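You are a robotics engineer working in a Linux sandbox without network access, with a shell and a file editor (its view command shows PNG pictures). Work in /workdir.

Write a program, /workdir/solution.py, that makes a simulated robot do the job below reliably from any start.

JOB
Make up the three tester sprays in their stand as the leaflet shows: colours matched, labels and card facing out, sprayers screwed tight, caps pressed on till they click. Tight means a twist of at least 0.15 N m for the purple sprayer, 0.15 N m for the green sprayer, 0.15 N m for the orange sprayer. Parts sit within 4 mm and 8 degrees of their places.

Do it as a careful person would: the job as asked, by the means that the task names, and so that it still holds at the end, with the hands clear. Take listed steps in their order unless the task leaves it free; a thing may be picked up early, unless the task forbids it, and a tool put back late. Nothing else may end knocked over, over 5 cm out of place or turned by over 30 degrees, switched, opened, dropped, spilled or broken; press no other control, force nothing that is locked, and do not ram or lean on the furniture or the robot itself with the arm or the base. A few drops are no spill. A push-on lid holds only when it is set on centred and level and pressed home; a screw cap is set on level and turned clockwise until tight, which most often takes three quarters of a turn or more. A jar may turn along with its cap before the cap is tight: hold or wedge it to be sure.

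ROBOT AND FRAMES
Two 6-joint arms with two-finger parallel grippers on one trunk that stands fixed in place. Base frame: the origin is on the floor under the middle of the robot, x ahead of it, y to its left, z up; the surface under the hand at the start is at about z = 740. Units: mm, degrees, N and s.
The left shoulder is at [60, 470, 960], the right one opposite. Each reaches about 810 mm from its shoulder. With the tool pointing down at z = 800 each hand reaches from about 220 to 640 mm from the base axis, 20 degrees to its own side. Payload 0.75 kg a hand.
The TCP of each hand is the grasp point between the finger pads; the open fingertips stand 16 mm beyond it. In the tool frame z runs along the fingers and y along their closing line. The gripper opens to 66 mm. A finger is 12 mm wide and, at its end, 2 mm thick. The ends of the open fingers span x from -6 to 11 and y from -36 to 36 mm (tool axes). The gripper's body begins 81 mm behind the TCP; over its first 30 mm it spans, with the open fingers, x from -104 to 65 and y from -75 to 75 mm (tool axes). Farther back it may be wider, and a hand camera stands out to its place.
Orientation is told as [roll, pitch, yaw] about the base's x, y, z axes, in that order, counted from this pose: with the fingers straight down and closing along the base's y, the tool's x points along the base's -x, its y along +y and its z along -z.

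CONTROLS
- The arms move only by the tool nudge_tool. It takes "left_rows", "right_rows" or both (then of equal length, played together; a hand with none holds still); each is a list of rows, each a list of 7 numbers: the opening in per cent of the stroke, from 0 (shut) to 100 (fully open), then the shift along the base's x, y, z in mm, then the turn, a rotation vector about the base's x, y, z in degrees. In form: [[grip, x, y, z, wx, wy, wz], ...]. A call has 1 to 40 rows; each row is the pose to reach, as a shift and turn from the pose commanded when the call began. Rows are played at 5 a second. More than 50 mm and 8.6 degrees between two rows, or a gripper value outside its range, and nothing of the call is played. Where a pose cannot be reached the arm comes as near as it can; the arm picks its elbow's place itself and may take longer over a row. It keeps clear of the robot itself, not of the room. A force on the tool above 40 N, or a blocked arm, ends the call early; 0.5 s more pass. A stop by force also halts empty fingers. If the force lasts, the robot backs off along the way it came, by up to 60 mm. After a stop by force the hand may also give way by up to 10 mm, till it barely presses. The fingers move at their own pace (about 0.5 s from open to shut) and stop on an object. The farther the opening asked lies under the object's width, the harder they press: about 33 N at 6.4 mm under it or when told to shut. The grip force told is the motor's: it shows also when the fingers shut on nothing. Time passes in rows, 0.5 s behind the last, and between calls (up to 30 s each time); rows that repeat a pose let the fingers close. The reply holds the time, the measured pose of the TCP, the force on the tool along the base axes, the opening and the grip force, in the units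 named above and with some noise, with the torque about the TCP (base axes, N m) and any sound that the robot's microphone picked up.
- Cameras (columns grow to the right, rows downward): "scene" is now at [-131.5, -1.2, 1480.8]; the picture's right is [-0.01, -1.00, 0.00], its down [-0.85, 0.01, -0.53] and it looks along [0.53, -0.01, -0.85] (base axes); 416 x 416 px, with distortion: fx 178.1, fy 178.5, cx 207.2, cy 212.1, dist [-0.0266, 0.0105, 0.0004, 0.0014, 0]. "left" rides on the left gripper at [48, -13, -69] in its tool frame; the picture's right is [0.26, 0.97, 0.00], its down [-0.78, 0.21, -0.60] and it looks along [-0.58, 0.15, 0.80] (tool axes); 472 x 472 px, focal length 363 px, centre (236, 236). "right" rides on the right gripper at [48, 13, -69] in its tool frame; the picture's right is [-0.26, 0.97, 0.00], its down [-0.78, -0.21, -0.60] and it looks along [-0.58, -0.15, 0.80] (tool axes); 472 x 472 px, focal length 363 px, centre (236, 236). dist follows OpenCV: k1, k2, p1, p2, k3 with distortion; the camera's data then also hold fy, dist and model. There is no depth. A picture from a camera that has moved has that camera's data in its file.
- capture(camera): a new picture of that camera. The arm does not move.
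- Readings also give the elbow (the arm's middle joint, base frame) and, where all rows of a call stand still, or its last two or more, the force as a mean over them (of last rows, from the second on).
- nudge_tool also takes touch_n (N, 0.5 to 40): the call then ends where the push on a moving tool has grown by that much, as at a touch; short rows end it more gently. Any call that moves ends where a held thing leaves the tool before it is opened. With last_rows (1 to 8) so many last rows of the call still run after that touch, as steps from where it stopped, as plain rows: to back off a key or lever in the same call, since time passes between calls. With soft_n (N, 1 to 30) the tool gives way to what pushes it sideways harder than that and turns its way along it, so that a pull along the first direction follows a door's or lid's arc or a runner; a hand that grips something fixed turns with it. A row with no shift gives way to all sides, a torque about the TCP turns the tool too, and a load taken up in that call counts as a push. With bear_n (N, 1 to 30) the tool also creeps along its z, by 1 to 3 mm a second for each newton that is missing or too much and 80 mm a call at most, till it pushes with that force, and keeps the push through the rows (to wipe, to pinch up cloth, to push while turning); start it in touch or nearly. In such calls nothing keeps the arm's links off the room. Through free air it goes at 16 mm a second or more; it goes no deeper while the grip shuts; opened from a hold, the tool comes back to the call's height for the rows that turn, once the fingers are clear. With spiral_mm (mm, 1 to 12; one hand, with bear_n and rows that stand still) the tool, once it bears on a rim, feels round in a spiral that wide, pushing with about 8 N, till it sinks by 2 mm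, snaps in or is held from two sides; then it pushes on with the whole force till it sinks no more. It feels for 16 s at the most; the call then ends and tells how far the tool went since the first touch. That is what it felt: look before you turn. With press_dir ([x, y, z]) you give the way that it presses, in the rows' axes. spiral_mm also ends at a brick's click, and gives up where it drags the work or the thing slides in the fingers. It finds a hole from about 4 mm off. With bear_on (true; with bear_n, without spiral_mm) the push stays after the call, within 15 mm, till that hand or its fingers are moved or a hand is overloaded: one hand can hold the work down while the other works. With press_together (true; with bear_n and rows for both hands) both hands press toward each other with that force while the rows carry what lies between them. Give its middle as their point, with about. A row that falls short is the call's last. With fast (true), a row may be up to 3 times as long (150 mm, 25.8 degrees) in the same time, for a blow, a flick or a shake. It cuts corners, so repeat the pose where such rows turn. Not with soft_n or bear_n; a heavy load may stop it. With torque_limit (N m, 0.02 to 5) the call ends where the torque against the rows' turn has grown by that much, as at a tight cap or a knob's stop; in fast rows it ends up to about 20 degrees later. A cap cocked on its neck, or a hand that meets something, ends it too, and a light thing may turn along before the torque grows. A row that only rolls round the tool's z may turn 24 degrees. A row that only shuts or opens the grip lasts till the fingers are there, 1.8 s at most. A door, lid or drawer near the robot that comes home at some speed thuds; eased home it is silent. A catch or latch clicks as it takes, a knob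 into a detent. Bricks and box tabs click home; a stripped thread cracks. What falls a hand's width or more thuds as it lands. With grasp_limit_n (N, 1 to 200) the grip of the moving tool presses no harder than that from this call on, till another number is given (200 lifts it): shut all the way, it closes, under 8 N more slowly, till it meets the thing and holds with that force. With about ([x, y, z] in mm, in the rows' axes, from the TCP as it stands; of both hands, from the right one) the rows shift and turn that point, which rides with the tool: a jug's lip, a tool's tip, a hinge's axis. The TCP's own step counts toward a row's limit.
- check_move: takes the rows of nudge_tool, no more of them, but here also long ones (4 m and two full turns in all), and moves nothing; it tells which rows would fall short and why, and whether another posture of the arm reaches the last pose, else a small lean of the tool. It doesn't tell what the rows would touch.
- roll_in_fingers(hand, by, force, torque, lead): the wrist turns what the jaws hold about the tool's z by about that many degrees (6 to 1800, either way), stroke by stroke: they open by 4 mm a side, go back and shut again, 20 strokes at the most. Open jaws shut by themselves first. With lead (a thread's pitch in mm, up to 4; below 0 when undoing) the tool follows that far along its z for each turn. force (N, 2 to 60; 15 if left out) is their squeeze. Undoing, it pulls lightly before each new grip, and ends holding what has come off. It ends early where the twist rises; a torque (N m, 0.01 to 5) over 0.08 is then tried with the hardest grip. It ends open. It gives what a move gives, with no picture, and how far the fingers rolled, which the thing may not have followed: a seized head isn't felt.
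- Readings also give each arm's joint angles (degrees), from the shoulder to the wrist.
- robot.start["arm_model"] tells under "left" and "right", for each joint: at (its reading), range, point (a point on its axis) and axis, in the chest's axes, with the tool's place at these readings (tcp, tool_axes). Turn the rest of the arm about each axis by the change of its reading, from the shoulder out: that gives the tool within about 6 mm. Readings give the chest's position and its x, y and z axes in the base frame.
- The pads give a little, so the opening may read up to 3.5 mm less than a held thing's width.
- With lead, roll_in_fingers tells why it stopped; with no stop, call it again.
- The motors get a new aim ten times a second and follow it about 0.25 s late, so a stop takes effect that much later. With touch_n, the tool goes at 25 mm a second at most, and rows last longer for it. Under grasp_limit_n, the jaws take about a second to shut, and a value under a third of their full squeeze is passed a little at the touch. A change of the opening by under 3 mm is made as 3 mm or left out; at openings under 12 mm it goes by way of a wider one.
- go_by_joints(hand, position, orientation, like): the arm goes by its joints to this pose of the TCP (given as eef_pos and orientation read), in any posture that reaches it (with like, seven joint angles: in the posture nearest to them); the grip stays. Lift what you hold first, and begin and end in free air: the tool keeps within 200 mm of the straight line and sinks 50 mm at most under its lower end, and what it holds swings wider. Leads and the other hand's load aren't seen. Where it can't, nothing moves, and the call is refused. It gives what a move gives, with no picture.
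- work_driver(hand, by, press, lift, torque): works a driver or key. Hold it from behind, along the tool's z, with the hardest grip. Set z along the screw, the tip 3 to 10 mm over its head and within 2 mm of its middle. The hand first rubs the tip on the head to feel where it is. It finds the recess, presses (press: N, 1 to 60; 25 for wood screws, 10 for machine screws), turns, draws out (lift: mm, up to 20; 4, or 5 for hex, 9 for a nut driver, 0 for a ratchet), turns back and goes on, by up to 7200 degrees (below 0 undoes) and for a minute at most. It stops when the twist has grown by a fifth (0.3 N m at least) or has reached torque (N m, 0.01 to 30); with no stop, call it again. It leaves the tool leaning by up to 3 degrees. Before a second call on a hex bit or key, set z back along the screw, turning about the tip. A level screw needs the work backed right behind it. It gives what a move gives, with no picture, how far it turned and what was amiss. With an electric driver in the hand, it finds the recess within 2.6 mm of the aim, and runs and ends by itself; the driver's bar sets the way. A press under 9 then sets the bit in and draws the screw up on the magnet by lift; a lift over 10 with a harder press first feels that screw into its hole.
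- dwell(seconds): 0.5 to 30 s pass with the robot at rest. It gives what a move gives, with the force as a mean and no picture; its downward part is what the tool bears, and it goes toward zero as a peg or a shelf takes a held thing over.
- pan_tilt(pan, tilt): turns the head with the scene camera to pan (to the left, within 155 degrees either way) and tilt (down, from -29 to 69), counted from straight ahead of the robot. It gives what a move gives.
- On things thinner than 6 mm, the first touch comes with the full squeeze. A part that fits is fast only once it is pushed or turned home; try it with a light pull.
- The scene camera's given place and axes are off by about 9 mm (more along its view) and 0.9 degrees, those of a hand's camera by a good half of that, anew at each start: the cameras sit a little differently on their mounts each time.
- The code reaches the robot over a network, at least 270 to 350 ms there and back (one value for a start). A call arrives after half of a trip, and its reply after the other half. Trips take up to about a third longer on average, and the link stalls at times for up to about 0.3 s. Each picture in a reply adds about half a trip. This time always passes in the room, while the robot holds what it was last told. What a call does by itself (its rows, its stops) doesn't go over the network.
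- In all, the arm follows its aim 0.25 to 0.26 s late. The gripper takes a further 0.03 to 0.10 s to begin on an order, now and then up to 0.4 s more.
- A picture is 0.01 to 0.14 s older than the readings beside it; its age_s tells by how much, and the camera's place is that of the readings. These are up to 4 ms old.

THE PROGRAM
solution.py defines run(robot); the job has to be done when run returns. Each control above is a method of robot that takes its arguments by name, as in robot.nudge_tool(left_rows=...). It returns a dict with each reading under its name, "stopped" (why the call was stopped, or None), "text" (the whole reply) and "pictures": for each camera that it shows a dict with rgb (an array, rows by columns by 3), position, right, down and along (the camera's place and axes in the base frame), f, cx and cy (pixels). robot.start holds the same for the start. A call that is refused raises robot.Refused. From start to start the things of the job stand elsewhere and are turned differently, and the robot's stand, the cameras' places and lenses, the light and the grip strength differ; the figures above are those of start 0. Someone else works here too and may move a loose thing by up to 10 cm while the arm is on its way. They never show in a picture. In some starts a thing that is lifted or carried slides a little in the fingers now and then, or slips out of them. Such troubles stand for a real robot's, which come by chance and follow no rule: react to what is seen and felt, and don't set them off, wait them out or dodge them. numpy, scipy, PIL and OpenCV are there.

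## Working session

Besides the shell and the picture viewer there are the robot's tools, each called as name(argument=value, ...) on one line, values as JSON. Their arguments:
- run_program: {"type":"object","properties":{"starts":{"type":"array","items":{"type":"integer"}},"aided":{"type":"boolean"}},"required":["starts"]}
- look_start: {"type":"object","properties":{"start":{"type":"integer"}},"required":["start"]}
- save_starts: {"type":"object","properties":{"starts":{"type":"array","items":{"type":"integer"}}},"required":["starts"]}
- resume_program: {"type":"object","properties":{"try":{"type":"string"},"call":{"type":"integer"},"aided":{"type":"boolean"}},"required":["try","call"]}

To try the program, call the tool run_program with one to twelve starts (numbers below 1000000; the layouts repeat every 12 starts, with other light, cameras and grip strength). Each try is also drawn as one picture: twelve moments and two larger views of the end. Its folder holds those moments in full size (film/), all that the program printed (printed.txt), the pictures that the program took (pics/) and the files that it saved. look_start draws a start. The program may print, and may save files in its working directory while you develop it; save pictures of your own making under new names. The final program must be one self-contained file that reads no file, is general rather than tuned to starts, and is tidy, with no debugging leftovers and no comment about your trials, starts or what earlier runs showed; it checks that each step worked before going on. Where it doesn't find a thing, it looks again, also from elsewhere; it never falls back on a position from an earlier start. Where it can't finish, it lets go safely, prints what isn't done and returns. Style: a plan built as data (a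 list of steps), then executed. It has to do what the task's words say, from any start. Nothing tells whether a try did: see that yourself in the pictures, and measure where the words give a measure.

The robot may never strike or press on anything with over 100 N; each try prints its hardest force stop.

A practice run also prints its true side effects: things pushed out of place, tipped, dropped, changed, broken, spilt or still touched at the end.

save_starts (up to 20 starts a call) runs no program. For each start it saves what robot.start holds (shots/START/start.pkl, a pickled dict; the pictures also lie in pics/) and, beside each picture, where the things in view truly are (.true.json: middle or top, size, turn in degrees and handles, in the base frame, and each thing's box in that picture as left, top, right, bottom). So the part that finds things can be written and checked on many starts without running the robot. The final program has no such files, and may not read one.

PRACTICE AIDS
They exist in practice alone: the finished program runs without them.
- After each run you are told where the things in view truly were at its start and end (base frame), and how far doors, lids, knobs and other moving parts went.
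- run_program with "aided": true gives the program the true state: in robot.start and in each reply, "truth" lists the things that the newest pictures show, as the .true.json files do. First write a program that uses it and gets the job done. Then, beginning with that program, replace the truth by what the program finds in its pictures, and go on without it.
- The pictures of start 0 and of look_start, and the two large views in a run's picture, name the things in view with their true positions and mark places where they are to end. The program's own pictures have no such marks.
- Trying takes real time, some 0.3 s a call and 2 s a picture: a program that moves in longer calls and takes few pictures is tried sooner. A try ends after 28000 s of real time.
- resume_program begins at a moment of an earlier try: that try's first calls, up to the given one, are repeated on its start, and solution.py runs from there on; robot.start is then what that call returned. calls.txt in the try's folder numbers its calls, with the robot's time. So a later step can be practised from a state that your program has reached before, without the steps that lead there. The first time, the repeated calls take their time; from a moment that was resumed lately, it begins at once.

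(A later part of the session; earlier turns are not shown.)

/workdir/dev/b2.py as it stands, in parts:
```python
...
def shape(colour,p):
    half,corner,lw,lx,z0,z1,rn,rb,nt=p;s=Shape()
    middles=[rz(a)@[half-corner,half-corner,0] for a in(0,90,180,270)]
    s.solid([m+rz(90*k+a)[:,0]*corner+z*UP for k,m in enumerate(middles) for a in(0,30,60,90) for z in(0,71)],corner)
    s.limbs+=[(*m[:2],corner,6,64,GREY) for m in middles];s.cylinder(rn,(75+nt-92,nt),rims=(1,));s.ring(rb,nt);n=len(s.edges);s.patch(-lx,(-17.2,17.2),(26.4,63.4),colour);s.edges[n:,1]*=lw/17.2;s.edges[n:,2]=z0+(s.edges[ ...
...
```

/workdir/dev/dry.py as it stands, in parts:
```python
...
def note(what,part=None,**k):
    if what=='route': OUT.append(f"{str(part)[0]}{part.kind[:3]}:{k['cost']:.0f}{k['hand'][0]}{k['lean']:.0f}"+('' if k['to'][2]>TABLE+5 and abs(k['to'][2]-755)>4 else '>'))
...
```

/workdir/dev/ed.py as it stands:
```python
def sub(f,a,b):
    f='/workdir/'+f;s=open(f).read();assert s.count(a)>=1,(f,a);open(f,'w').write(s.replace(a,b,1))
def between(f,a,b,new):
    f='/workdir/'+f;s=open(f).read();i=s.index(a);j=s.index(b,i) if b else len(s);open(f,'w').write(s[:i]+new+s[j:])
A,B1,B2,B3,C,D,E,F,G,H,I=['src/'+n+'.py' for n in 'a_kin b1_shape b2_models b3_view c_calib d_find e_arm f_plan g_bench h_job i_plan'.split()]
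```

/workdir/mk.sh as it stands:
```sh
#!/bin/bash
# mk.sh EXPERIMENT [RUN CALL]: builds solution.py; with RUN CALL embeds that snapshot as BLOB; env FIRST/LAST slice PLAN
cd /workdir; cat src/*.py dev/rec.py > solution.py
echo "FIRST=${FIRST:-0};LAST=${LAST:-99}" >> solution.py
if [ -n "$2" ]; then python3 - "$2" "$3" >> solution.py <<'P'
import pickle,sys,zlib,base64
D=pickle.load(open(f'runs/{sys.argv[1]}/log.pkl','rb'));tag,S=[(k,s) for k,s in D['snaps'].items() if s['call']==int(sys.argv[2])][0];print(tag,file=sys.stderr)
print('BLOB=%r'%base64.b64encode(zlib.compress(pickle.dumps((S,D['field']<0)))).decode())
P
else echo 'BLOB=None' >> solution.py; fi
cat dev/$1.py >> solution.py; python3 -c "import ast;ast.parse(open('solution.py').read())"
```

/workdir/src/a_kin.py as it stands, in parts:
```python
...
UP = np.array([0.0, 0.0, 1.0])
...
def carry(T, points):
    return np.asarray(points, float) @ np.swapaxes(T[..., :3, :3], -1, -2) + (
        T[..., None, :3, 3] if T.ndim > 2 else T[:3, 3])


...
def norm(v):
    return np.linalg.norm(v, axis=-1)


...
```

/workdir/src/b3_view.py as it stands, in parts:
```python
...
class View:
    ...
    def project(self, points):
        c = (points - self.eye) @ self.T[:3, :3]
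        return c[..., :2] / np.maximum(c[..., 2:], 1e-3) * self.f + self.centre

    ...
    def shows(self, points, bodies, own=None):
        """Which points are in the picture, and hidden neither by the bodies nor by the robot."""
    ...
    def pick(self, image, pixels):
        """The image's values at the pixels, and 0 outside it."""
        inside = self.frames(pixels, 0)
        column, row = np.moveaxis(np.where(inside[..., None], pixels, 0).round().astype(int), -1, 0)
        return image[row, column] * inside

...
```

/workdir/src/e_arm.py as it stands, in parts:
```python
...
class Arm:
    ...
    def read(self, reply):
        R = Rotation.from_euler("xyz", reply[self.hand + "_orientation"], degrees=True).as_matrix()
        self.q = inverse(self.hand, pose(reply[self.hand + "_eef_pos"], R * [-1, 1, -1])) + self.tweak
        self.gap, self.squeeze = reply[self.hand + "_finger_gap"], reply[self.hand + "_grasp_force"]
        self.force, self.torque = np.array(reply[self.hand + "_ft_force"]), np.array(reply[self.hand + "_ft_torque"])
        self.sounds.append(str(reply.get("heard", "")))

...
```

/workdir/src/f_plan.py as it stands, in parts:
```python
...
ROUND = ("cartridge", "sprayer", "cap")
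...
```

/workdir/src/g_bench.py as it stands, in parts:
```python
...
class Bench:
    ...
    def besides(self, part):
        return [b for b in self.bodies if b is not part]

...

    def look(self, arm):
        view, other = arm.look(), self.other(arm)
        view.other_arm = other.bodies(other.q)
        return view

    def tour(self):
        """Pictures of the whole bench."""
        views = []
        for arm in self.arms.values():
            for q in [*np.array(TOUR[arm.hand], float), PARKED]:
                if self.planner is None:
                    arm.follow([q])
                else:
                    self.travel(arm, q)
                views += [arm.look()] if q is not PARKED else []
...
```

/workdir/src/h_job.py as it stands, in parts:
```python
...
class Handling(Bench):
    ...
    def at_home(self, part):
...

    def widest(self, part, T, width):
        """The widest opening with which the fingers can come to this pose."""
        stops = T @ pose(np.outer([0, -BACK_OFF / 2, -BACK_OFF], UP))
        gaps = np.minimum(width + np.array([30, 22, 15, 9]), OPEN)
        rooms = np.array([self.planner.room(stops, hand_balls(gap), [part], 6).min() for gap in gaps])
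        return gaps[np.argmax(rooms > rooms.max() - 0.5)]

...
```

```bash
cd /workdir && cat > t.py <<'EOF'
exec(open('dev/ed.py').read())
sub(H,'''    def widest(self, part, T, width):''','''    def look(self, arm):
        """A new picture. Loose parts that it should show, and does not, come into doubt."""
        view, held = super().look(arm), self.hold and self.hold.part
        if held:
            held.T = self.hold.T
        for part in self.besides(held):
            if part.kind in ROUND and norm(part.p - view.eye) < 420 and not self.at_home(part):
                points = carry(part.T, np.outer(part.shape.waist + np.linspace(-5, 5, 6), UP))
                if view.shows(points, self.besides(part)).all() and part.colour not in view.pick(view.tints, view.project(points)):
                    if part not in self.doubted: note("suspect", part)
                    self.doubted.add(part)
        return view

    def widest(self, part, T, width):''')
EOF
python3 t.py && cat dev/dry.py && ./mk.sh full && time python3 dev/dry.py plan 48 2>&1 | tail -30
```

```text
exec(open('/workdir/dev/lk.py').read().split("if __name__")[0])
import traceback
OUT=[]
def note(what,part=None,**k):
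    if what=='route': OUT.append(f"{str(part)[0]}{part.kind[:3]}:{k['cost']:.0f}{k['hand'][0]}{k['lean']:.0f}"+('' if k['to'][2]>TABLE+5 and abs(k['to'][2]-755)>4 else '>'))
def snap(t): pass
def tr(p): pass
class Fake:
    start={h+k:v for h in HANDS for k,v in(('_orientation',[0,0,0]),('_eef_pos',[300,0,1000]),('_finger_gap',66),('_grasp_force',0),('_ft_force',[0,0,0]),('_ft_torque',[0,0,0]))};start['text']='';Refused=KeyError
def load(run,call=None,cls=None):
    D=pickle.load(open(f'/workdir/runs/{run}/log.pkl','rb'));S=[s for s in D['snaps'].values() if call in(None,s['call'])][0]
    j=(cls or Dry)(Fake);c=j.calibration;c.x=np.array(S['x']);j.bodies[:]=[Body(k,col,np.array(T)) for k,col,T in S['bodies']];j.stand=j.bodies[0];j.pockets=S['pockets']
    C=Clutter.__new__(Clutter);C.field=D['field'].astype(float);j.planner=Planner(c,j.bodies,C)
    for a in j.arms.values(): a.q=PARKED.copy()
    j.truth={}
    for e in D['log'][:S['call']+1]:
        for t in e[2].get('truth') or []:
            if t['name'] in NAMES: j.truth[NAMES[t['name']]]=t
    return j
class Dry(Job):
    def take(s,part,leg): s.hold=Hold(s.arms[leg.hand],part,leg.last);s.hold.width=leg.width
    def put(s,place,wanted,final=0): s.hold.part.T=place;s.hold=None
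    def set_aside(s): h=s.hold;s.put(*s.planner.best_rest(h.part,h.arm.hand,h.grasp,h.width),None)
    def screw(s,k,c): p=s.place(k,c);h,g=s.planner.stroke(p);OUT.append(f'T{h[0]}{5*len(g)-5}')
    def click(s,k,c): s.planner.poke(s.place(k,c))
    def inspect(s,*a): pass
    def recover(s): s.doubted.clear()
    def park(s,a): pass
    def identify(s,b):
        (k,c),t=min(((n,t) for n,t in s.truth.items() if n[0]=='bottle'),key=lambda x:norm(b.middle-x[1]['centre']));b.colour=c;b.shape=SHAPES[k,c];b.T=pose(b.p,truepose(t)[:3,:3])
    def search(s,k,c): s.bodies.append(Body(k,c,truepose(s.truth[k,c])))
if __name__=='__main__':
  for st in sys.argv[2:]:
    j=load(f'016_start{st}');L=int(st)%12
    if sys.argv[1]=='see':
        o=[]
        for n,t in j.truth.items():
            b=j.get(*n)
            if b is None: o.append(f'MISSING {n} {t["centre"]}');continue
            e=norm(b.middle-t['centre']);a=abs(angle(b.axis,UP)-t['tilt']);y=abs(wrap(heading(b.T[:3,0])-90-t['yaw'])) if n[0] in('bottle','card') else 0
            if e>6.5 or a>7 or y>7: o.append(f'{b} off {e:.0f} {a:.0f} {y:.0f}')
        print(L,len(j.bodies),[str(b) for b in j.bodies if b.colour is None][1:],j.pockets,o)
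    else:
        OUT.clear();t=time.time();ATTEMPTS=2;u=j.work(PLAN);print(L,'%.0fs'%(time.time()-t),' '.join(OUT),u,flush=True)
0 15s pbot:6l30 gbot:9l50 obot:11l0> obot:6r10 pcar:9r30 gcar:8r20 ocar:18l50> ocar:8r10 pspr:8r50 Tl75 gspr:10r70 Tr100 ospr:9r70 Tr125 pcap:8l30 gcap:7r20 ocap:7r10 ccar:9r40 []
real	0m15.638s
user	0m14.432s
sys	0m1.070s
```

```bash
cd /workdir && cp -r src bak/src_018
```

```text
(no output)
```

run_program(starts=[72,73,74,75,76,77,78,79,80,81,82,83], aided=true)

```text
start 72: the simulator could not run this start; take another

start 73: the simulator could not run this start; take another

start 74: the simulator could not run this start; take another

start 75: the simulator could not run this start; take another

start 76: the simulator could not run this start; take another

start 77: the simulator could not run this start; take another

start 78: the simulator could not run this start; take another

start 79: the simulator could not run this start; take another

start 80: the simulator could not run this start; take another

start 81: the simulator could not run this start; take another

start 82: the simulator could not run this start; take another

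start 83: the simulator could not run this start; take another
```

```bash
cd /workdir && ls -t runs | head -20; ls runs/018* 2>/dev/null | head -30; free -g; df -h . | tail -1; nproc
```

```text
018_start75
018_start72
018_start77
018_start80
018_start76
018_start79
018_start83
018_start74
018_start81
018_start78
018_start73
018_start82
017_start60
017_start71
017_start67
016_start54
016_start56
016_start52
016_start50
016_start51
runs/018_start72:
out.txt
pics
printed.txt
solution.py

runs/018_start73:
out.txt
pics
printed.txt
solution.py

runs/018_start74:
out.txt
pics
printed.txt
solution.py

runs/018_start75:
out.txt
pics
printed.txt
solution.py

runs/018_start76:
out.txt
pics
printed.txt
solution.py

               total        used        free      shared  buff/cache   available
Mem:               3           0           3           0           0           3
Swap:              0           0           0
/dev/vda        252G  2.4G   79G   3% /
2
```

```bash
cd /workdir && for d in runs/018*; do echo $d $(ls $d/pics | wc -l) $(wc -c < $d/out.txt) $(wc -c < $d/printed.txt) $(ls -l --time-style=full-iso -t $d/pics | sed -n 2p | awk '{print $7,$9}'); done; cat runs/018_start72/printed.txt | tail; dmesg 2>/dev/null | tail -20; ps aux --sort=-rss | head; uptime; free -m
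```

```text
runs/018_start72 66 0 0 00:00:00.000000000 000_left.json
runs/018_start73 66 0 0 00:00:00.000000000 000_left.json
runs/018_start74 66 0 0 00:00:00.000000000 000_left.json
runs/018_start75 66 0 0 00:00:00.000000000 000_left.json
runs/018_start76 66 0 0 00:00:00.000000000 000_left.json
runs/018_start77 66 0 0 00:00:00.000000000 000_left.json
runs/018_start78 66 0 0 00:00:00.000000000 000_left.json
runs/018_start79 66 0 0 00:00:00.000000000 000_left.json
runs/018_start80 66 0 0 00:00:00.000000000 000_left.json
runs/018_start81 66 0 0 00:00:00.000000000 000_left.json
runs/018_start82 66 0 0 00:00:00.000000000 000_left.json
runs/018_start83 66 0 0 00:00:00.000000000 000_left.json
USER       PID %CPU %MEM    VSZ   RSS TTY      STAT START   TIME COMMAND
root         1  0.4  0.3  66468 14044 ?        S<Ll 14:52   1:29 /process_api --firecracker-init --addr 0.0.0.0:2024 --max-ws-buffer-size 32768 --block-local-connections --log-vsock-port 5002 --control-vsock-port 5001 --listen-vsock-port 2024 --tcp-readiness-only --auth-required
agent     5693  0.0  0.1   7112  4164 ?        R    20:32   0:00 ps aux --sort=-rss
agent      445  0.0  0.0   6032  3492 ?        Ss   14:52   0:00 bash /dev/fd/3
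agent     5554  0.0  0.0   6032  3264 ?        S    20:32   0:00 bash /dev/fd/3
agent     5694  0.0  0.0   7696  3220 ?        S    20:32   0:00 head
agent     5555  2.7  0.0   5772  3036 ?        S    20:32   0:00 bash /dev/fd/3
root         2  0.0  0.0      0     0 ?        S    14:52   0:00 [kthreadd]
 20:32:15 up  5:39,  0 users,  load average: 0.50, 10.16, 17.59
               total        used        free      shared  buff/cache   available
Mem:            3984         297        3772          13          75        3686
Swap:              0           0           0
```

```bash
cd /workdir && cat src/a_kin.py src/c_calib.py
```

```text
"""Makes up the three tester sprays in their stand.

Units are mm and degrees, in the base frame. Poses are 4 x 4 matrices.
"""
import collections
import contextlib
import functools
import itertools

import cv2
import numpy as np
from scipy import ndimage
from scipy.linalg import block_diag
from scipy.spatial import ConvexHull
from scipy.spatial.transform import Rotation

TABLE = 740.0
HANDS = ("left", "right")
COLOURS = ("purple", "green", "orange")
UP = np.array([0.0, 0.0, 1.0])


class Trouble(Exception):
    """A step did not work out."""


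# ---------------------------------------------------------------- geometry

def turn_about(axis, angle):
    """Rotation matrices about base axis 0, 1 or 2, one for each angle."""
    angle = np.radians(angle)
    i, j = (axis + 1) % 3, (axis + 2) % 3
    R = np.zeros(np.shape(angle) + (3, 3))
    R[..., axis, axis] = 1
    R[..., i, i] = R[..., j, j] = np.cos(angle)
    R[..., j, i] = np.sin(angle)
    R[..., i, j] = -R[..., j, i]
    return R


def rx(angle):
    return turn_about(0, angle)


def ry(angle):
    return turn_about(1, angle)


def rz(angle):
    return turn_about(2, angle)


def rot(vector):
    return Rotation.from_rotvec(vector, degrees=True).as_matrix()


def rotvec(R):
    return Rotation.from_matrix(R).as_rotvec(degrees=True)


def pose(p=(0, 0, 0), R=np.eye(3)):
    T = np.zeros(np.broadcast_shapes(np.shape(p)[:-1], np.shape(R)[:-2]) + (4, 4))
    T[..., :3, :3], T[..., :3, 3], T[..., 3, 3] = R, p, 1
    return T


def inv(T):
    return np.linalg.inv(T)


def carry(T, points):
    return np.asarray(points, float) @ np.swapaxes(T[..., :3, :3], -1, -2) + (
        T[..., None, :3, 3] if T.ndim > 2 else T[:3, 3])


def shifted(T, by):
    return pose(by) @ T


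def nudged(T, twist):
    """T shifted, and turned about its own origin, along the outer axes."""
    return pose(T[:3, 3] + twist[:3], rot(twist[3:]) @ T[:3, :3])


def offset(T, origin):
    """The twist that nudges origin into T."""
    turn = T[..., :3, :3] @ np.swapaxes(origin[..., :3, :3], -1, -2)
    return np.concatenate([T[..., :3, 3] - origin[..., :3, 3], rotvec(turn)], -1)


def norm(v):
    return np.linalg.norm(v, axis=-1)


def unit(v):
    return np.asarray(v, float) / np.maximum(norm(v), 1e-9)[..., None]


def angle(a, b):
    return np.degrees(np.arccos(np.clip(np.sum(unit(a) * unit(b), -1), -1, 1)))


def heading(v):
    return np.degrees(np.arctan2(v[..., 1], v[..., 0]))


def wrap(a):
    return (a + 180) % 360 - 180


def along(axis):
    """The least rotation that takes z to this axis."""
    return rz(heading(axis)) @ ry(angle(axis, UP)) @ rz(-heading(axis))


# -------------------------------------------------------------- kinematics

SHOULDER = {"left": np.array([60.0, 470, 960]), "right": np.array([60.0, -470, 960])}
SIDE = {"left": -1, "right": 1}
UPPER_ARM, CRANK, FOREARM, HAND = 305.85, 11.23, 300.0, 199.75
JOINT_LOW = np.array([-150.0, -90, 21, -165, 10, -170])
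JOINT_HIGH = np.array([150.0, 67, 165, 165, 121, 170])
MOUNT = {h: pose([47.82, 12.75 * s, -69.65], rz(14.83 * s) @ ry(-36.62) @ rz(90)) for h, s in SIDE.items()}


def links(hand, q):
    """Elbow, wrist and tool pose at the joint angles q."""
    waist, shoulder, elbow, roll, pitch, spin = np.moveaxis(np.asarray(q, float), -1, 0)
    e = SHOULDER[hand] + (rz(waist) @ ry(shoulder + CRANK))[..., 2] * UPPER_ARM
    forearm = rz(waist) @ ry(shoulder + elbow)
    w = e + forearm[..., 2] * FOREARM
    R = forearm @ rz(roll) @ ry(pitch) @ rz(spin)
    return e, w, pose(w + R[..., 2] * HAND, R)


def forward(hand, q):
    return links(hand, q)[2]


def inverse(hand, T):
    """Joint angles for tool poses; out of reach, the elbow comes out straight."""
    w = T[..., :3, 3] - T[..., :3, 2] * HAND - SHOULDER[hand]
    d = norm(w)
    u, v = (np.degrees(np.arccos(np.clip((a * a + d * d - b * b) / (2 * a * d), -1, 1)))
            for a, b in ((UPPER_ARM, FOREARM), (FOREARM, UPPER_ARM)))
    waist, shoulder, elbow = heading(w), angle(w, UP) - u - CRANK, u + v + CRANK
    M = np.swapaxes(rz(waist) @ ry(shoulder + elbow), -1, -2) @ T[..., :3, :3]
    spin = np.degrees(np.arctan2(M[..., 2, 1], -M[..., 2, 0]))
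    return np.stack([waist, shoulder, elbow, heading(M[..., 2]), angle(M[..., 2], UP), spin], -1)


def leeway(q):
    """Degrees left to the nearest joint limit."""
    return np.minimum(q - JOINT_LOW, JOINT_HIGH - q).min(-1)


def jacobian(hand, q, rider=np.eye(4)):
    """The twist of a frame that rides on the tool, for one degree of each joint."""
    return offset(forward(hand, q + 0.01 * np.eye(6)) @ rider, forward(hand, q) @ rider).T / 0.01


def aim_camera(hand, eye, target, spin):
    """The tool pose whose camera looks from eye at target."""
    ahead = unit(np.subtract(target, eye))
    out = rz(heading(np.subtract(eye, SHOULDER[hand])) + spin)[:, 0]
    down = unit(out - ahead * (out @ ahead))
    return pose(eye, np.transpose([np.cross(down, ahead), down, ahead])) @ inv(MOUNT[hand])


# ------------------------------------------------------------- calibration

class Calibration:
    """What the readings are off by.

    x holds six joint offsets and the twist of the camera on its mount for each arm, then the stand's
    shift and turn, the trunk's height and lean over the table, and the reading error of each of the newest views.
    """
    SPREAD = np.array([1.0, 1, 1, 2.5, 2.5, 2.5, 5, 5, 5, 0.6, 0.6, 0.6] * 2 + [10, 10, 5, 5, 0.5, 0.5])
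    DRIFT = np.array([0.01, 0.02, 0.02, 0.03, 0.03, 0.03, 0, 0, 0, 0, 0, 0] * 2 + [0] * 6)
    READING = np.array([0.15, 0.15, 0.15, 0.04, 0.04, 0.04])
    PIVOT = np.array([500, 0, TABLE])
    KEPT = len(SPREAD)

    def __init__(self):
        self.x, self.info = np.zeros(self.KEPT), np.diag(self.SPREAD ** -2)
        self.mean, self.views = self.x.copy(), []

    def joints(self, hand):
        return self.x[12 * HANDS.index(hand):][:6]

    def mount(self, hand):
        return nudged(MOUNT[hand], self.x[12 * HANDS.index(hand):][6:12])

    def trunk(self):
        return nudged(pose(self.PIVOT), np.r_[0, 0, self.x[27:30], 0]) @ pose(-self.PIVOT)

    def tool(self, hand, q):
        """Where the tool truly is at these joint readings."""
        return self.trunk() @ forward(hand, q + self.joints(hand))

    def angles(self, hand, T):
        """The joint readings at which the tool truly is there."""
        return inverse(hand, inv(self.trunk()) @ T) - self.joints(hand)

    def take_in(self, views):
        doubt = np.linalg.inv(self.info)[:self.KEPT, :self.KEPT] + np.diag(self.DRIFT ** 2)
        self.info = block_diag(np.linalg.inv(doubt), *[np.diag(self.READING ** -2)] * len(views))
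        self.x = np.r_[self.x[:self.KEPT], np.zeros(6 * len(views))]
        self.mean, self.views = self.x.copy(), views
        self.place()

    def pose_view(self, view):
        view.tool = self.tool(view.hand, view.q)
        view.T = view.tool @ self.mount(view.hand)

    def place(self):
        """Gives the views their true poses; returns d(camera twist) / dx for each."""
        J = np.zeros((len(self.views), 6, len(self.x)))
        for k, view in enumerate(self.views):
            arm, own = 12 * HANDS.index(view.hand), self.KEPT + 6 * k
            mount = self.mount(view.hand)
            view.T = nudged(self.tool(view.hand, view.q) @ mount, self.x[own:own + 6])
            view.tool = view.T @ inv(mount)
            J[k, :, arm:arm + 6] = jacobian(view.hand, view.q + self.joints(view.hand), mount)
            J[k, :3, arm + 6:arm + 9] = J[k, 3:, arm + 9:arm + 12] = view.tool[:3, :3]
            J[k, :3, 27:30] = np.transpose([UP, *np.radians(np.cross(np.eye(3)[:2], view.eye - self.PIVOT))])
            J[k, 3:5, 28:30] = np.eye(2)
            J[k, :, own:own + 6] = np.eye(6)
        return J

    def step(self, H, g):
        change = -np.linalg.solve(H + self.info, g + self.info @ (self.x - self.mean))
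        self.x += change
        return change

    def settle(self, H):
        self.mean, self.info = self.x.copy(), self.info + H
        self.place()

    def from_edges(self, stand, others, reaches):
        """Refines all by the edges of the fingers and of the stand."""
        index = np.arange(len(self.x))
        of_mount, free = (index < 24) & (index % 12 >= 6), [0, 1, 5]
        for reach in reaches:
            H, g = np.zeros_like(self.info), np.zeros_like(self.x)
            for view, J in zip(self.views, self.place()):
                for body in view.fingers() + [stand]:
                    edges = Edges(body, view, others if body is stand else [])
                    if len(edges.local) < 12:
                        continue
                    edges.match(reach)
                    miss, slope = edges.misses()
                    rows = -edges.twist_rows(slope, view.eye) @ (J if body is stand else J * of_mount)
                    if body is stand:
                        rows[:, 24:27] = edges.twist_rows(slope, stand.p)[:, free]
                    weight = edges.weights(miss, reach) * (1 if body is stand else 0.1)
                    H += rows.T @ (rows * weight[:, None])
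                    g += rows.T @ (weight * miss)
            stand.T = nudged(stand.T, self.step(H, g)[24:27] @ np.eye(6)[free])
        self.settle(H)

    def from_features(self):
        """Bundle adjustment over the image features that several views share; returns their places."""
        found = [features(v) for v in self.views]
        for gate, ratio, scale in ((0.25, 0.75, 30.0), (0.008, 0.85, 2.0)):
            self.place()
            tracks = link_features(self.views, found, gate, ratio)
            if len(tracks) < 30:
                raise Trouble("the pictures have too few features to calibrate the cameras")
            H, cloud = self.adjust(found, tracks, scale)
        self.settle(H)
        return cloud

    def adjust(self, found, tracks, scale):
        which = np.array([i for t in tracks for i, _ in t])
        track = np.array([n for n, t in enumerate(tracks) for _ in t])
        seen = np.array([found[i][0][k] for t in tracks for i, k in t])
        firsts, focal = np.flatnonzero(np.diff(track, prepend=-1)), self.views[0].f

        def by_track(values):
            return np.add.reduceat(values, firsts)

        T = np.array([v.T for v in self.views])[which]
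        rays = unit(np.einsum("nij,nj->ni", T[:, :3, :3], np.c_[seen, np.ones(len(seen))]))
        across = np.eye(3) - rays[:, :, None] * rays[:, None, :]
        X = np.linalg.solve(by_track(across) + 1e-6 * np.eye(3), by_track(across @ T[:, :3, 3:]))[..., 0]
        for k in range(8 + int(scale / 2)):
            J_view = self.place()[which]
            T = np.array([v.T for v in self.views])[which]
            arm = X[track] - T[:, :3, 3]
            c = np.einsum("nji,nj->ni", T[:, :3, :3], arm)
            depth = np.maximum(c[:, 2:], 50)
            miss = (c[:, :2] / depth - seen) * focal
            root = np.sqrt(2 * (c[:, 2] > 50) / (1 + (norm(miss) / max(0.5, scale * 0.7 ** k)) ** 2))[:, None, None]
            J_point = np.concatenate([np.tile(np.eye(2), (len(c), 1, 1)), -(c[:, :2] / depth)[..., None]], 2)
            J_point = root * J_point @ T[:, :3, :3].transpose(0, 2, 1) * focal / depth[..., None]
            J = np.concatenate([-J_point, np.radians(np.cross(J_point, arm[:, None]))], 2) @ J_view
            to_point = J_point.transpose(0, 2, 1)
            own = np.linalg.inv(by_track(to_point @ J_point) + 1e-4 * np.eye(3))
            follows, pull = own @ by_track(to_point @ J), own @ by_track(to_point @ (root * miss[..., None]))
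            J = (J - J_point @ follows[track]).reshape(-1, len(self.x))
            H = J.T @ J
            X -= pull[..., 0] + follows @ self.step(H, J.T @ (root[..., 0] * miss).ravel())
        return H, X[by_track((norm(miss) < 1.0).astype(int)) >= 3]


def features(view):
    """Feature places on the plane at unit depth, with their descriptors."""
    grey = cv2.cvtColor(view.rgb, cv2.COLOR_RGB2GRAY)
    grey = np.clip(grey * (210 / np.percentile(grey, 92)), 0, 255).astype(np.uint8)
    mask = (ndimage.maximum_filter(grey, 11) > 70).astype(np.uint8)
    sift = cv2.SIFT_create(nfeatures=900, contrastThreshold=0.02, enable_precise_upscale=True)
    keys, words = sift.detectAndCompute(grey, mask)
    if words is None:
        return np.zeros((0, 2)), np.zeros((0, 128))
    return (np.array([k.pt for k in keys]) - view.centre) / view.f, np.sqrt(words / words.sum(1, keepdims=True))


def link_features(views, found, gate, ratio):
    """Tracks of matching features whose rays pass within gate (radians) of each other."""
    rays = [unit(np.c_[p, np.ones(len(p))] @ v.T[:3, :3].T) for v, (p, _) in zip(views, found)]
    parent = {}

    def root(a):
        while parent.setdefault(a, a) != a:
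            a = parent[a]
        return a

    for i, j in itertools.combinations(range(len(views)), 2):
        if min(len(rays[i]), len(rays[j])) < 10:
            continue
        base = unit(views[j].T[:3, 3] - views[i].T[:3, 3])
        apart = np.sqrt(np.maximum(2 - 2 * found[i][1] @ found[j][1].T, 0))
        best = apart.argmin(1)
        first, second = np.partition(apart, 1, axis=1)[:, :2].T
        a, b = rays[i], rays[j][best]
        good = (first < ratio * second) & (apart.argmin(0)[best] == np.arange(len(best)))
        good &= (abs(np.sum(unit(np.cross(base, a)) * b, 1)) < gate) & ((a - b) @ base > 0.03)
        good &= norm(found[i][0] - found[j][0][best]) > 0.01
        k = np.flatnonzero(good)
        if gate > 0.05:
            if len(k) < 10:
                continue
            agree = cv2.findEssentialMat(found[i][0][k], found[j][0][best[k]], np.eye(3), cv2.RANSAC, 0.999, 0.003)[1]
            if agree is None or agree.sum() < max(9, 0.5 * len(k)):
                continue
            k = k[agree.ravel() > 0]
        for m in k:
            parent[root((i, m))] = root((j, best[m]))
    tracks = {}
    for a in list(parent):
        tracks.setdefault(root(a), []).append(a)
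    return [t for t in tracks.values() if len({i for i, _ in t}) == len(t)]
```

```bash
cd /workdir && cat src/d_find.py; cat dev/sv16.py dev/lk.py dev/ld.py
```

```text
# ---------------------------------------------------------- finding things

BENCH_LOW, BENCH_HIGH = np.array([170.0, -680]), np.array([860.0, 380])
ON_TABLE = (4, 4, 0.7, 0.3, 0.3, 6)
ANYHOW = (3, 3, 3, 8, 8, 8)
WIDE = (12, 8, 5, 3, 2, 2)    # pixels that successive rounds of a fit search


def sweep(views, z, cell):
    """The edges that the views agree on in the level plane at z, as complex numbers of twice their angle."""
    size = ((BENCH_HIGH - BENCH_LOW) / cell).astype(int)
    plane = np.array([[cell, 0, BENCH_LOW[0]], [0, cell, BENCH_LOW[1]], [0, 0, z]])
    total, count = np.zeros(size[::-1], np.complex64), np.zeros(size[::-1], np.float32)
    for view in views:
        camera = view.T[:3, :3].T @ (plane - np.outer(view.eye, UP))
        warp = np.array([[view.f, 0, view.centre[0]], [0, view.f, view.centre[1]], [0, 0, 1]]) @ camera
        flat, weight = (cv2.warpPerspective(image, warp, tuple(size), flags=cv2.INTER_LINEAR | cv2.WARP_INVERSE_MAP)
                        for image in (view.channels[GREY], view.clear))
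        depth = np.add.outer(camera[2, 1] * np.arange(size[1]), camera[2, 0] * np.arange(size[0])) + camera[2, 2]
        weight = cv2.erode(weight, None) * np.clip((520 - depth) / 200, 0, 1).astype(np.float32) * (depth > 0)
        slope = cv2.Sobel(flat, -1, 1, 0) + 1j * cv2.Sobel(flat, -1, 0, 1)
        total += weight * slope ** 2 / (abs(slope) ** 2 + 0.2 ** 2)
        count += weight
    return total / (count + 1)


def outline_places(views, shape, levels, yaws, cell=1.5, most=1):
    """Where on the table the shape's edges at these levels show best: a list of (score, pose)."""
    scores = 0
    for level in levels:
        field, responses = sweep(views, TABLE + level, cell), []
        edges = shape.edges[(abs(shape.edges[:, 2] - level) < 0.1) & (shape.edges[:, 5] == 0)]
        half = int(norm(edges[:, :2]).max() / cell) + 2
        for yaw in yaws:
            kernel = np.zeros((2 * half + 1,) * 2, np.complex64)
            column, row = (edges[:, :3] @ rz(yaw).T / cell + half).round().astype(int).T[:2]
            np.add.at(kernel, (row, column), -np.exp(2j * np.radians(heading(edges[:, 3:6]) + yaw)) / len(edges))
            responses.append(sum(cv2.filter2D(part(field).copy(), -1, part(kernel).copy()) for part in (np.real, np.imag)))
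        scores = scores + np.array(responses) / len(levels)
    best = scores.max(0)
    peaks = np.argwhere((best == ndimage.maximum_filter(best, int(40 / cell))) & (best > 0))
    places = [(best[r, c], pose([*BENCH_LOW + cell * np.array([c, r]), TABLE], rz(yaws[scores[:, r, c].argmax()]))) for r, c in peaks]
    return sorted(places, key=lambda place: -place[0])[:most]


def hue_shares(views, points, facing, bodies):
    """For each view that faces the points, the share of them that shows in each hue."""
    shares = np.zeros((len(views), RED + 1))
    for view, share in zip(views, shares):
        if angle(view.eye - points.mean(0), facing) < 80:
            hues = view.pick(view.hues, view.project(points))[view.shows(points, bodies)]
            share += np.bincount(hues, minlength=RED + 1) / len(points)
    return shares


def face_points(x, ys, zs):
    return np.array(list(itertools.product([x], np.linspace(*ys, 6), np.linspace(*zs, 4))))


def read_pockets(views, stand, bodies):
    """The colour of each pocket's label."""
    shares = [hue_shares(views, carry(stand.T, face_points(-29, (y - 20, y + 20), (11, 23))), -stand.T[:3, 0], bodies).sum(0)
              for y in POCKET_YS]
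    return max(itertools.permutations(range(3)), key=lambda order: sum(s[c] for s, c in zip(shares, order)))


def read_label(views, bottle, bodies):
    """Gives the bottle its colour and turn if a face shows a label with white round it, and tells whether one does."""
    evidence = np.zeros((4, 3))
    turned = bottle.T @ pose(R=rz(np.arange(4) * 90.0))
    places = carry(turned, face_points(-21, (-15, 15), (29, 61)))
    margins = carry(turned, np.r_[face_points(-21, (-12, 12), (6, 18)), face_points(-14, (-10, 10), (73, 80))])
    for view in views:
        shown = view.shows(places.reshape(-1, 3), [b for b in bodies if b is not bottle]).reshape(4, -1)
        shown = shown * np.clip(4 * np.sum(unit(view.eye - places.mean(1)) * -turned[:, :3, 0], 1) - 0.5, 0, 1)[:, None]
        tints, round_it = (view.pick(view.tints, view.project(points)) for points in (places, margins))
        for colour in range(3):
            plain = ((round_it == colour) & view.frames(view.project(margins))).mean(1) < 0.2
            evidence[:, colour] += plain * (shown * ((tints == colour) - 0.3)).mean(1)
    face, colour = np.unravel_index(evidence.argmax(), evidence.shape)
    if evidence.max() > 0.15:
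        bottle.T, bottle.colour, bottle.shape = turned[face], int(colour), SHAPES["bottle", colour]
    return evidence.max() > 0.15


def unexplained(view, colour, bodies):
    """Masks of a colour's pixels, and of the pixels that no known thing of that colour accounts for."""
    fresh = view.clear.astype(np.uint8)
    for body in bodies:
        if colour in body.shape.edges[:, 6]:
            edges = body.shape.edges[body.shape.edges[:, 6] == colour]
            points = carry(body.T, edges[:, :3])
            if ((points - view.eye) @ view.T[:3, 2]).min() > 10 and view.shows(points, [body], body.shape).any():
                hull = cv2.convexHull(view.project(points).round().astype(np.int32))
                cv2.fillConvexPoly(fresh, hull, 0)
                cv2.polylines(fresh, [hull], True, 0, 5)
    return (view.hues == colour) & (fresh > 0), fresh > 0


def colour_spots(views, masks, bodies):
    """Places where blobs of several views meet, the best attested first."""
    blobs = []
    for k, (view, (mask, _)) in enumerate(zip(views, masks)):
        closed = cv2.morphologyEx(mask.astype(np.uint8), cv2.MORPH_CLOSE, np.ones((5, 5)))
        _, _, stats, centres = cv2.connectedComponentsWithStats(closed)
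        blobs += [(k, area / view.f ** 2, *view.eye, *view.rays(centre))
                  for area, centre in zip(stats[1:, 4], centres[1:]) if area > 40]
    blobs = np.reshape(blobs, (-1, 8))
    a, b = (blobs[k] for k in np.nonzero(blobs[:, :1] < blobs[:, 0]))
    base, cosine = b[:, 2:5] - a[:, 2:5], np.sum(a[:, 5:] * b[:, 5:], 1)
    on_a, on_b = np.sum(base * a[:, 5:], 1), np.sum(base * b[:, 5:], 1)
    far_a, far_b = np.array([on_a - cosine * on_b, cosine * on_a - on_b]) / np.maximum(1 - cosine ** 2, 1e-6)
    p, q = a[:, 2:5] + far_a[:, None] * a[:, 5:], b[:, 2:5] + far_b[:, None] * b[:, 5:]
    areas, points = np.array([a[:, 1] * far_a ** 2, b[:, 1] * far_b ** 2]), (p + q) / 2
    points = points[(norm(p - q) < 10) & (cosine < 0.992) & (np.minimum(far_a, far_b) > 50) & (areas.min(0) > 120)
                    & (areas.max(0) < 2600) & (abs(points[:, 2] - TABLE - 75) < 75)
                    & (points[:, :2] > BENCH_LOW).all(1) & (points[:, :2] < BENCH_HIGH).all(1)]
    spots = []
    while len(points):
        near = norm(points[:, None] - points) < 7
        spot = points[near[near.sum(1).argmax()]].mean(0)
        points = points[norm(points - spot) > 14]
        ball = spot + 5 * np.r_[np.eye(3), -np.eye(3)]
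        shown = np.array([v.pick(m[0], v.project(ball)).mean() for v, m in zip(views, masks)
                          if v.pick(m[1], v.project(ball)).all() and v.shows(spot[None], bodies).all()])
        if (shown > 0.3).sum() >= 2 and shown.mean() > 0.4:
            spots.append(spot)
    return spots


class Silhouettes:
    """Rays of the nearest views round a spot, and which of them show the colour."""

    def __init__(self, views, masks, bodies, spot):
        origins, rays, coloured = [], [], []
        grid = np.stack(np.meshgrid(*[np.linspace(-33, 33, 25)] * 2), -1).reshape(-1, 2)
        for view, (mask, fresh) in sorted(zip(views, masks), key=lambda pair: norm(pair[0].eye - spot)):
            points = spot + grid @ along(view.eye - spot)[:, :2].T
            pixels = view.project(points)
            keep = view.pick(fresh, pixels) & (norm(grid) < 34)
            if len(rays) < 6 and view.pick(mask, pixels)[norm(grid) < 10].mean() > 0.25:
                keep[keep] = view.shows(points[keep], bodies)
                origins.append(points[keep] - spot)
                rays.append(unit(points[keep] - view.eye))
                coloured.append(view.pick(mask, pixels[keep]))
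        self.spot = spot
        self.origins, self.rays = (np.concatenate(x + [np.zeros((0, 3))]).astype(np.float32) for x in (origins, rays))
        self.coloured = np.concatenate(coloured + [np.zeros(0, bool)])

    def overlap(self, shape, places, axes):
        """Intersection over union with the coloured part of a round shape, for each of its poses."""
        places, axes = (places - self.spot).astype(np.float32), axes.astype(np.float32)
        height = axes @ self.origins.T - np.sum(places * axes, 1)[:, None]
        climb = axes @ self.rays.T + np.float32(1e-7)
        A = np.maximum(1 - climb ** 2, np.float32(1e-6))
        mid = (places @ self.rays.T - np.sum(self.origins * self.rays, 1) + height * climb) / A
        passing = (np.sum(self.origins ** 2, 1) - 2 * places @ self.origins.T + np.sum(places ** 2, 1)[:, None]
                   - height ** 2) / A - mid ** 2
        first = {True: np.float32(np.inf), False: np.float32(np.inf)}
        for _, _, radius, low, high, channel in shape.limbs:
            half = np.sqrt(np.maximum(radius ** 2 / A - passing, 0))
            ends = (low - height) / climb, (high - height) / climb
            enter, leave = np.maximum(mid - half, np.minimum(*ends)), np.minimum(mid + half, np.maximum(*ends))
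            first[channel == GREY] = np.minimum(first[channel == GREY], np.where(enter < leave, enter, np.inf))
        painted = first[False] < first[True]
        return (painted & self.coloured).sum(1) / np.maximum((painted | self.coloured).sum(1), 1)

    def best_pose(self, shape):
        """The overlap and the pose that a random search ends with."""
        rng = np.random.default_rng(0)
        axes = unit(np.r_[[UP] * 3, rng.normal(size=(90, 3)), rz(np.arange(0, 360, 20.0))[..., 0]])
        centres = self.spot + np.outer(np.r_[6, 12, np.zeros(len(axes) - 2)], UP)
        for shift, turn in ((2.5, 0.25), (1.6, 0.16), (1.0, 0.1), (0.6, 0.05), (0, 0)):
            scores = self.overlap(shape, centres - shape.waist * axes, axes)
            best = np.argsort(-scores)[:5]
            spread = np.r_[0, np.ones(13)][:, None, None]
            centres = (centres[best] + spread * shift * rng.normal(size=(14, 5, 3))).reshape(-1, 3)
            axes = unit(axes[best] + spread * turn * rng.normal(size=(14, 5, 3))).reshape(-1, 3)
        return scores.max(), pose(centres[0] - shape.waist * axes[0], along(axes[0]))


def end_for_end(part):
    """The round part turned over, with its coloured part in the same place."""
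    return part.at(part.T @ pose(2 * part.shape.waist * UP, rx(180)))


def looks_reversed(views, cap, bodies):
    """Whether the views show the cap's dark hollow at the end that is taken for its top, or none at the other."""
    votes, around = 0.0, rz(np.arange(0, 360, 20.0))[..., 0]
    for view, (height, side) in itertools.product(views, ((0, -1), (25, 1))):
        inner, rim = (carry(cap.T, around * radius + height * UP) for radius in (5, 11.5))
        facing = side * unit(view.eye - inner.mean(0)) @ cap.axis
        if facing > 0.2 and view.shows(inner, [b for b in bodies if b is not cap]).all():
            light = view.rgb.sum(2)
            dimmed = 1 - np.median(view.pick(light, view.project(inner))) / (1 + np.percentile(view.pick(light, view.project(rim)), 70))
            votes += side * facing * np.clip(dimmed - 0.27, -0.2, 0.2) / norm(view.eye - cap.p)
    return votes > 0 if votes else cap.axis[2] < -0.5


def guess_round_parts(views, colour, kinds, bodies):
    """What the views may show of these kinds and this colour besides the known bodies: (merit, part), best first."""
    masks = [unexplained(v, colour, bodies) for v in views]
    guesses = []
    for spot in colour_spots(views, masks, bodies)[:25]:
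        silhouettes = Silhouettes(views, masks, bodies, spot)
        for kind in kinds:
            overlap, T = silhouettes.best_pose(SHAPES[kind, colour])
            part = Body(kind, colour, T)
            if overlap > 0.62:
                ways = [part] if kind == "cap" else [part, end_for_end(part)]
                guesses += [(overlap + fit(way, views, bodies, ANYHOW), way) for way in ways]
    best = []
    for merit, part in sorted(guesses, key=lambda guess: -guess[0]):
        if all(part.kind != b.kind and b.shape.distance(carry(inv(b.T), [part.core]))[0] > 3 for _, b in best):
            best.append((merit, end_for_end(part) if part.kind == "cap" and looks_reversed(views, part, bodies) else part))
    return best


def find_fixture(views, kind, level, yaws, bodies):
    """The best fitting thing of this kind that stands on the table, and how well it fits."""
    found = [Body(kind, None, T) for _, T in outline_places(views, SHAPES[kind, None], [level], yaws, most=5)]
    scores = [fit(body, views, bodies, ON_TABLE) for body in found]
    return found[np.argmax(scores)], max(scores)


def find_card(views, bodies):
    """The card in its foot: how well the two fit, the foot and the card."""
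    found = []
    for outline, T in outline_places(views, SHAPES["foot", None], (2.8, 24), np.arange(0, 180, 4.0), most=4):
        foot = Body("foot", None, T)
        merit = outline + fit(foot, views, bodies, ON_TABLE, WIDE[1:])
        for card in (Body("card", None, foot.T @ pose(FOOT_FLOOR * UP, rz(turn))) for turn in (0, 180)):
            score = fit(card, views, bodies + [foot], (1, 2, 1, 0.5, 3, 1))
            red = hue_shares(views, carry(card.T, face_points(-1, (-45, 45), (30, 52))), -card.T[:3, 0], bodies)[:, RED]
            found.append((merit + score + min(red.max(), 0.3), foot, card))
    return max(found, key=lambda entry: entry[0])


def find_bottles(views, bodies):
    """The upright bottles that the views show besides the known bodies, with their labels not yet read."""
    found = []
    for score, T in outline_places(views, SHAPES["bottle", None], [NECK_TOP], [0], cell=1.0, most=8):
        tries = [Body("bottle", None, T @ pose(R=rz(turn))) for turn in (0, 30, 60)]
        if score > 0.36 and all(norm(b.p - T[:3, 3]) > 30 for b in bodies):
            scores = [fit(bottle, views, bodies, (2, 2, 0.7, 0.3, 0.3, 15)) for bottle in tries]
            if max(scores) > 0.35:
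                found.append(tries[np.argmax(scores)])
    return found


class Clutter:
    """The distance to what is no part of the job: the leaflet, and any ground that is not seen to be bare."""
    LOW, CELL, SIZE = np.array([100.0, -760, TABLE]), 10.0, (90, 152, 45)

    def __init__(self, views, cloud, bodies):
        cells = self.LOW + self.CELL * np.moveaxis(np.indices(self.SIZE), 0, -1)
        depth, aside = self.leaflet(cloud, cells)
        filled = (np.maximum(depth, aside) < 0) & (cells[..., 2] < TABLE + 290)
        bold, unseen = self.ground(views, cells[:, :, 2:5], bodies)
        bold = ndimage.binary_opening(bold.all(2) & (np.maximum(depth, aside)[:, :, 2] > 30), np.ones((2, 2)))
        unseen = ndimage.binary_opening(unseen.all(2), np.ones((5, 5)))
        heights = np.maximum.reduce([150 * ndimage.binary_dilation(bold), 110 * (cells[:, :, 0, 0] < 170),
                                     unseen * np.where(cells[:, :, 0, 0] > 620, 330, 150 * (cells[:, :, 0, 0] > 300))])
        filled |= cells[..., 2] < TABLE + heights[..., None]
        self.field = ndimage.distance_transform_edt(~filled, self.CELL) - self.CELL / 2

    @staticmethod
    def ground(views, cells, bodies):
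        """Which cells look dark or vivid from nearly everywhere, and which are in no picture."""
        votes, seen, framed = np.zeros((3,) + cells.shape[:-1])
        for view in views:
            pixels, bare = view.project(cells), view.clear.copy()
            for body, block in ((body, block) for body in bodies for block in body.shape.blocks):
                corners = carry(body.T, block[:3] + (block[3:6] + 4) * list(itertools.product((-1, 1), repeat=3)))
                if ((corners - view.eye) @ view.T[:3, 2]).min() > 10:
                    cv2.fillConvexPoly(bare, cv2.convexHull(view.project(corners).astype(np.int32)), 0)
            framed += view.pick(view.clear, pixels)
            seen += view.pick(bare, pixels)
            votes += view.pick(bare * view.bold, pixels)
        return (votes >= 2) & (votes > 0.65 * seen), framed == 0

    @staticmethod
    def leaflet(cloud, cells):
        """How far the cells lie before the leaning board that bears most features, and beside it."""
        cloud = cloud[cloud[:, 2] > TABLE + 15]
        picks = cloud[np.random.default_rng(0).integers(len(cloud), size=(600, 3))]
        normals = unit(np.cross(picks[:, 1] - picks[:, 0], picks[:, 2] - picks[:, 0]))
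        on = (abs(np.einsum("kni,ki->kn", cloud - picks[:, :1], normals)) < 3) & (abs(abs(normals[:, 2:]) - 0.4) < 0.25)
        points = cloud[on[on.sum(1).argmax()]]
        middle = points.mean(0)
        normal = np.linalg.svd(points - middle)[2][2]
        level = unit(np.cross(UP, normal))
        ends, across = np.percentile((points - middle) @ level, (2, 98)), (cells - middle) @ level
        return (cells - middle) @ normal * np.sign(normal[2]), np.maximum(ends[0] - across, across - ends[1]) - 40

    def distance(self, points):
        return ndimage.map_coordinates(self.field, ((points - self.LOW) / self.CELL).T, order=1, mode="nearest")
exec(open('/workdir/dev/dry.py').read().split("if __name__=='__main__':\n  for st")[0])
def survey_views(run):
    j=load(run);L=looks(run);V=[L[c] for c in L.calls[:25 if run<"017" else 30]]
    for v in V: j.calibration.pose_view(v)
    return j,V
exec(open('/workdir/dev/ld.py').read())
def looks(run):
    "dict call -> view (posed as in the run) with bodies before the look, truth"
    run='/workdir/runs/'+run;D=pickle.load(open(run+'/log.pkl','rb'))
    fs=sorted([f for f in glob.glob(run+'/pics/*.png') if not f.endswith('scene.png') and '/000_' not in f],key=lambda f:int(os.path.basename(f).split('_')[0]))
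    fs=fs[len(fs)-len(D['looks']):]
    class Lazy(dict):
        def __missing__(s,c):
            k=s.calls.index(c);l=D['looks'][k];v=View(l['hand'],loadpic(fs[k]),l['gap']);v.T=l['T'];v.tool=l['tool'];v.call=c
            v.bodies=[Body(*b) for b in l['bodies']];v.truth={NAMES[t['name']]:t for t in l['truth'] or [] if t['name'] in NAMES};v.info=l;s[c]=v;return v
    L=Lazy();L.calls=[l['call'] for l in D['looks']];L.D=D;return L
def get(B,k,c=None): return next(b for b in B if (b.kind,b.colour)==(k,c))
if __name__=='__main__':
    ims=[]
    for a in sys.argv[2:]:
        run,cs=a.split(':');L=looks(run)
        for c in cs.split(','):
            v=L[int(c.rstrip('o'))];im=draw(v,v.bodies if c.endswith('o') else [],1,c.endswith('o'));cv2.putText(im,c,(5,20),0,.6,(255,255,0),2);ims.append(im)
    n=int(sys.argv[1]);sheet([ims[i:i+n] for i in range(0,len(ims),n)])
import glob,json,pickle,os,sys,time
os.environ.setdefault('OMP_NUM_THREADS','1')
from PIL import Image
for _f in sorted(glob.glob('/workdir/src/*.py')): exec(compile(open(_f).read(),_f,'exec'))
np.set_printoptions(precision=2,suppress=True,linewidth=200)
if 'View' not in globals():
  class View:
    def __init__(s,hand,pic,gap=66):
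        s.hand=hand;s.rgb=pic['rgb'];s.f=pic['f'];s.centre=np.array([pic['cx'],pic['cy']])-.5
        s.T=pose(pic['position'],Rotation.from_matrix(np.transpose([pic['right'],pic['down'],pic['along']])).as_matrix())
        s.q=inverse(hand,s.T@inv(MOUNT[hand]))
def loadpic(f):
    p=json.load(open(f[:-4]+'.json'));p['rgb']=np.array(Image.open(f).convert('RGB'));return p
def loadviews(run,skip0=True):
    V=[]
    for f in sorted(glob.glob(run+'/pics/*.png'),key=lambda f:int(os.path.basename(f).split('_')[0])):
        h=f[:-4].split('_')[-1]
        if h=='scene' or (skip0 and '/000_' in f): continue
        v=View(h,loadpic(f),66);v.name=os.path.basename(f)[:-4];V.append(v)
    return V
def truth(s):
    T={}
    for c in ['scene','left','right']:
        for t in json.load(open(f'/workdir/shots/{s}/pics/000_{c}.true.json'))['things']: T[t['name']]=t
    return T
def readq(o,h): return inverse(h,pose(o[h+'_eef_pos'],Rotation.from_euler('xyz',o[h+'_orientation'],degrees=True).as_matrix()@np.diag([-1,1,-1])))
def loadrun(run):
    "views of a recorded run, with gap, truth and call number"
    L=pickle.load(open(run+'/log.pkl','rb'));V=loadviews(run);k=0;last=L[0][2]
    for i,(n,kw,o,t) in enumerate(L):
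        if 'left_finger_gap' in o:last=o
        if n=='capture' and kw['camera']!='scene':
            v=V[k];k+=1;v.gap=last[v.hand+'_finger_gap'];v.truth=o.get('truth');v.call=i
    return L,V
def draw(view,bodies,k=2,fingers=True):
    im=cv2.resize((255*np.clip(view.rgb/190.,0,1)**.7).astype(np.uint8),None,fx=k,fy=k,interpolation=cv2.INTER_CUBIC)
    for b in bodies+(view.fingers() if fingers else []):
        e=Edges(b,view,bodies if b.kind!='finger' else []);e.locate()
        for p in e.pixels: cv2.circle(im,(int((p[0]+.5)*k*8-4),int((p[1]+.5)*k*8-4)),7,(0,255,255),-1,cv2.LINE_AA,3)
    return np.ascontiguousarray(im[::-1,::-1])
def sheet(rows,out='/workdir/m.png'):
    W=max(sum(i.shape[1] for i in r) for r in rows);H=sum(max(i.shape[0] for i in r) for r in rows);M=np.zeros((H,W,3),np.uint8);y=0
    for r in rows:
        x=0
        for i in r: M[y:y+i.shape[0],x:x+i.shape[1]]=i;x+=i.shape[1]
        y+=max(i.shape[0] for i in r)
    Image.fromarray(M).save(out)
NAMES={**{b+' tester bottle':('bottle',i) for i,b in enumerate(('lavender','lime','sandal'))},'tester card':('card',None),
 **{c+n:(k,i) for i,c in enumerate(COLOURS) for n,k in((' scent cartridge','cartridge'),(' sprayer','sprayer'),(' spray cap','cap'))}}
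def truepose(t):
    k=NAMES[t['name']][0];mid={'bottle':46,'cartridge':22,'sprayer':-6.8,'cap':12.5,'card':27.5}[k]
    R=rz(t['yaw']+90) if k in('bottle','card') and t['tilt']<10 else rz(t['yaw'])@ry(t['tilt'])
    return pose(np.array(t['centre'])-R[:,2]*mid,R)
```

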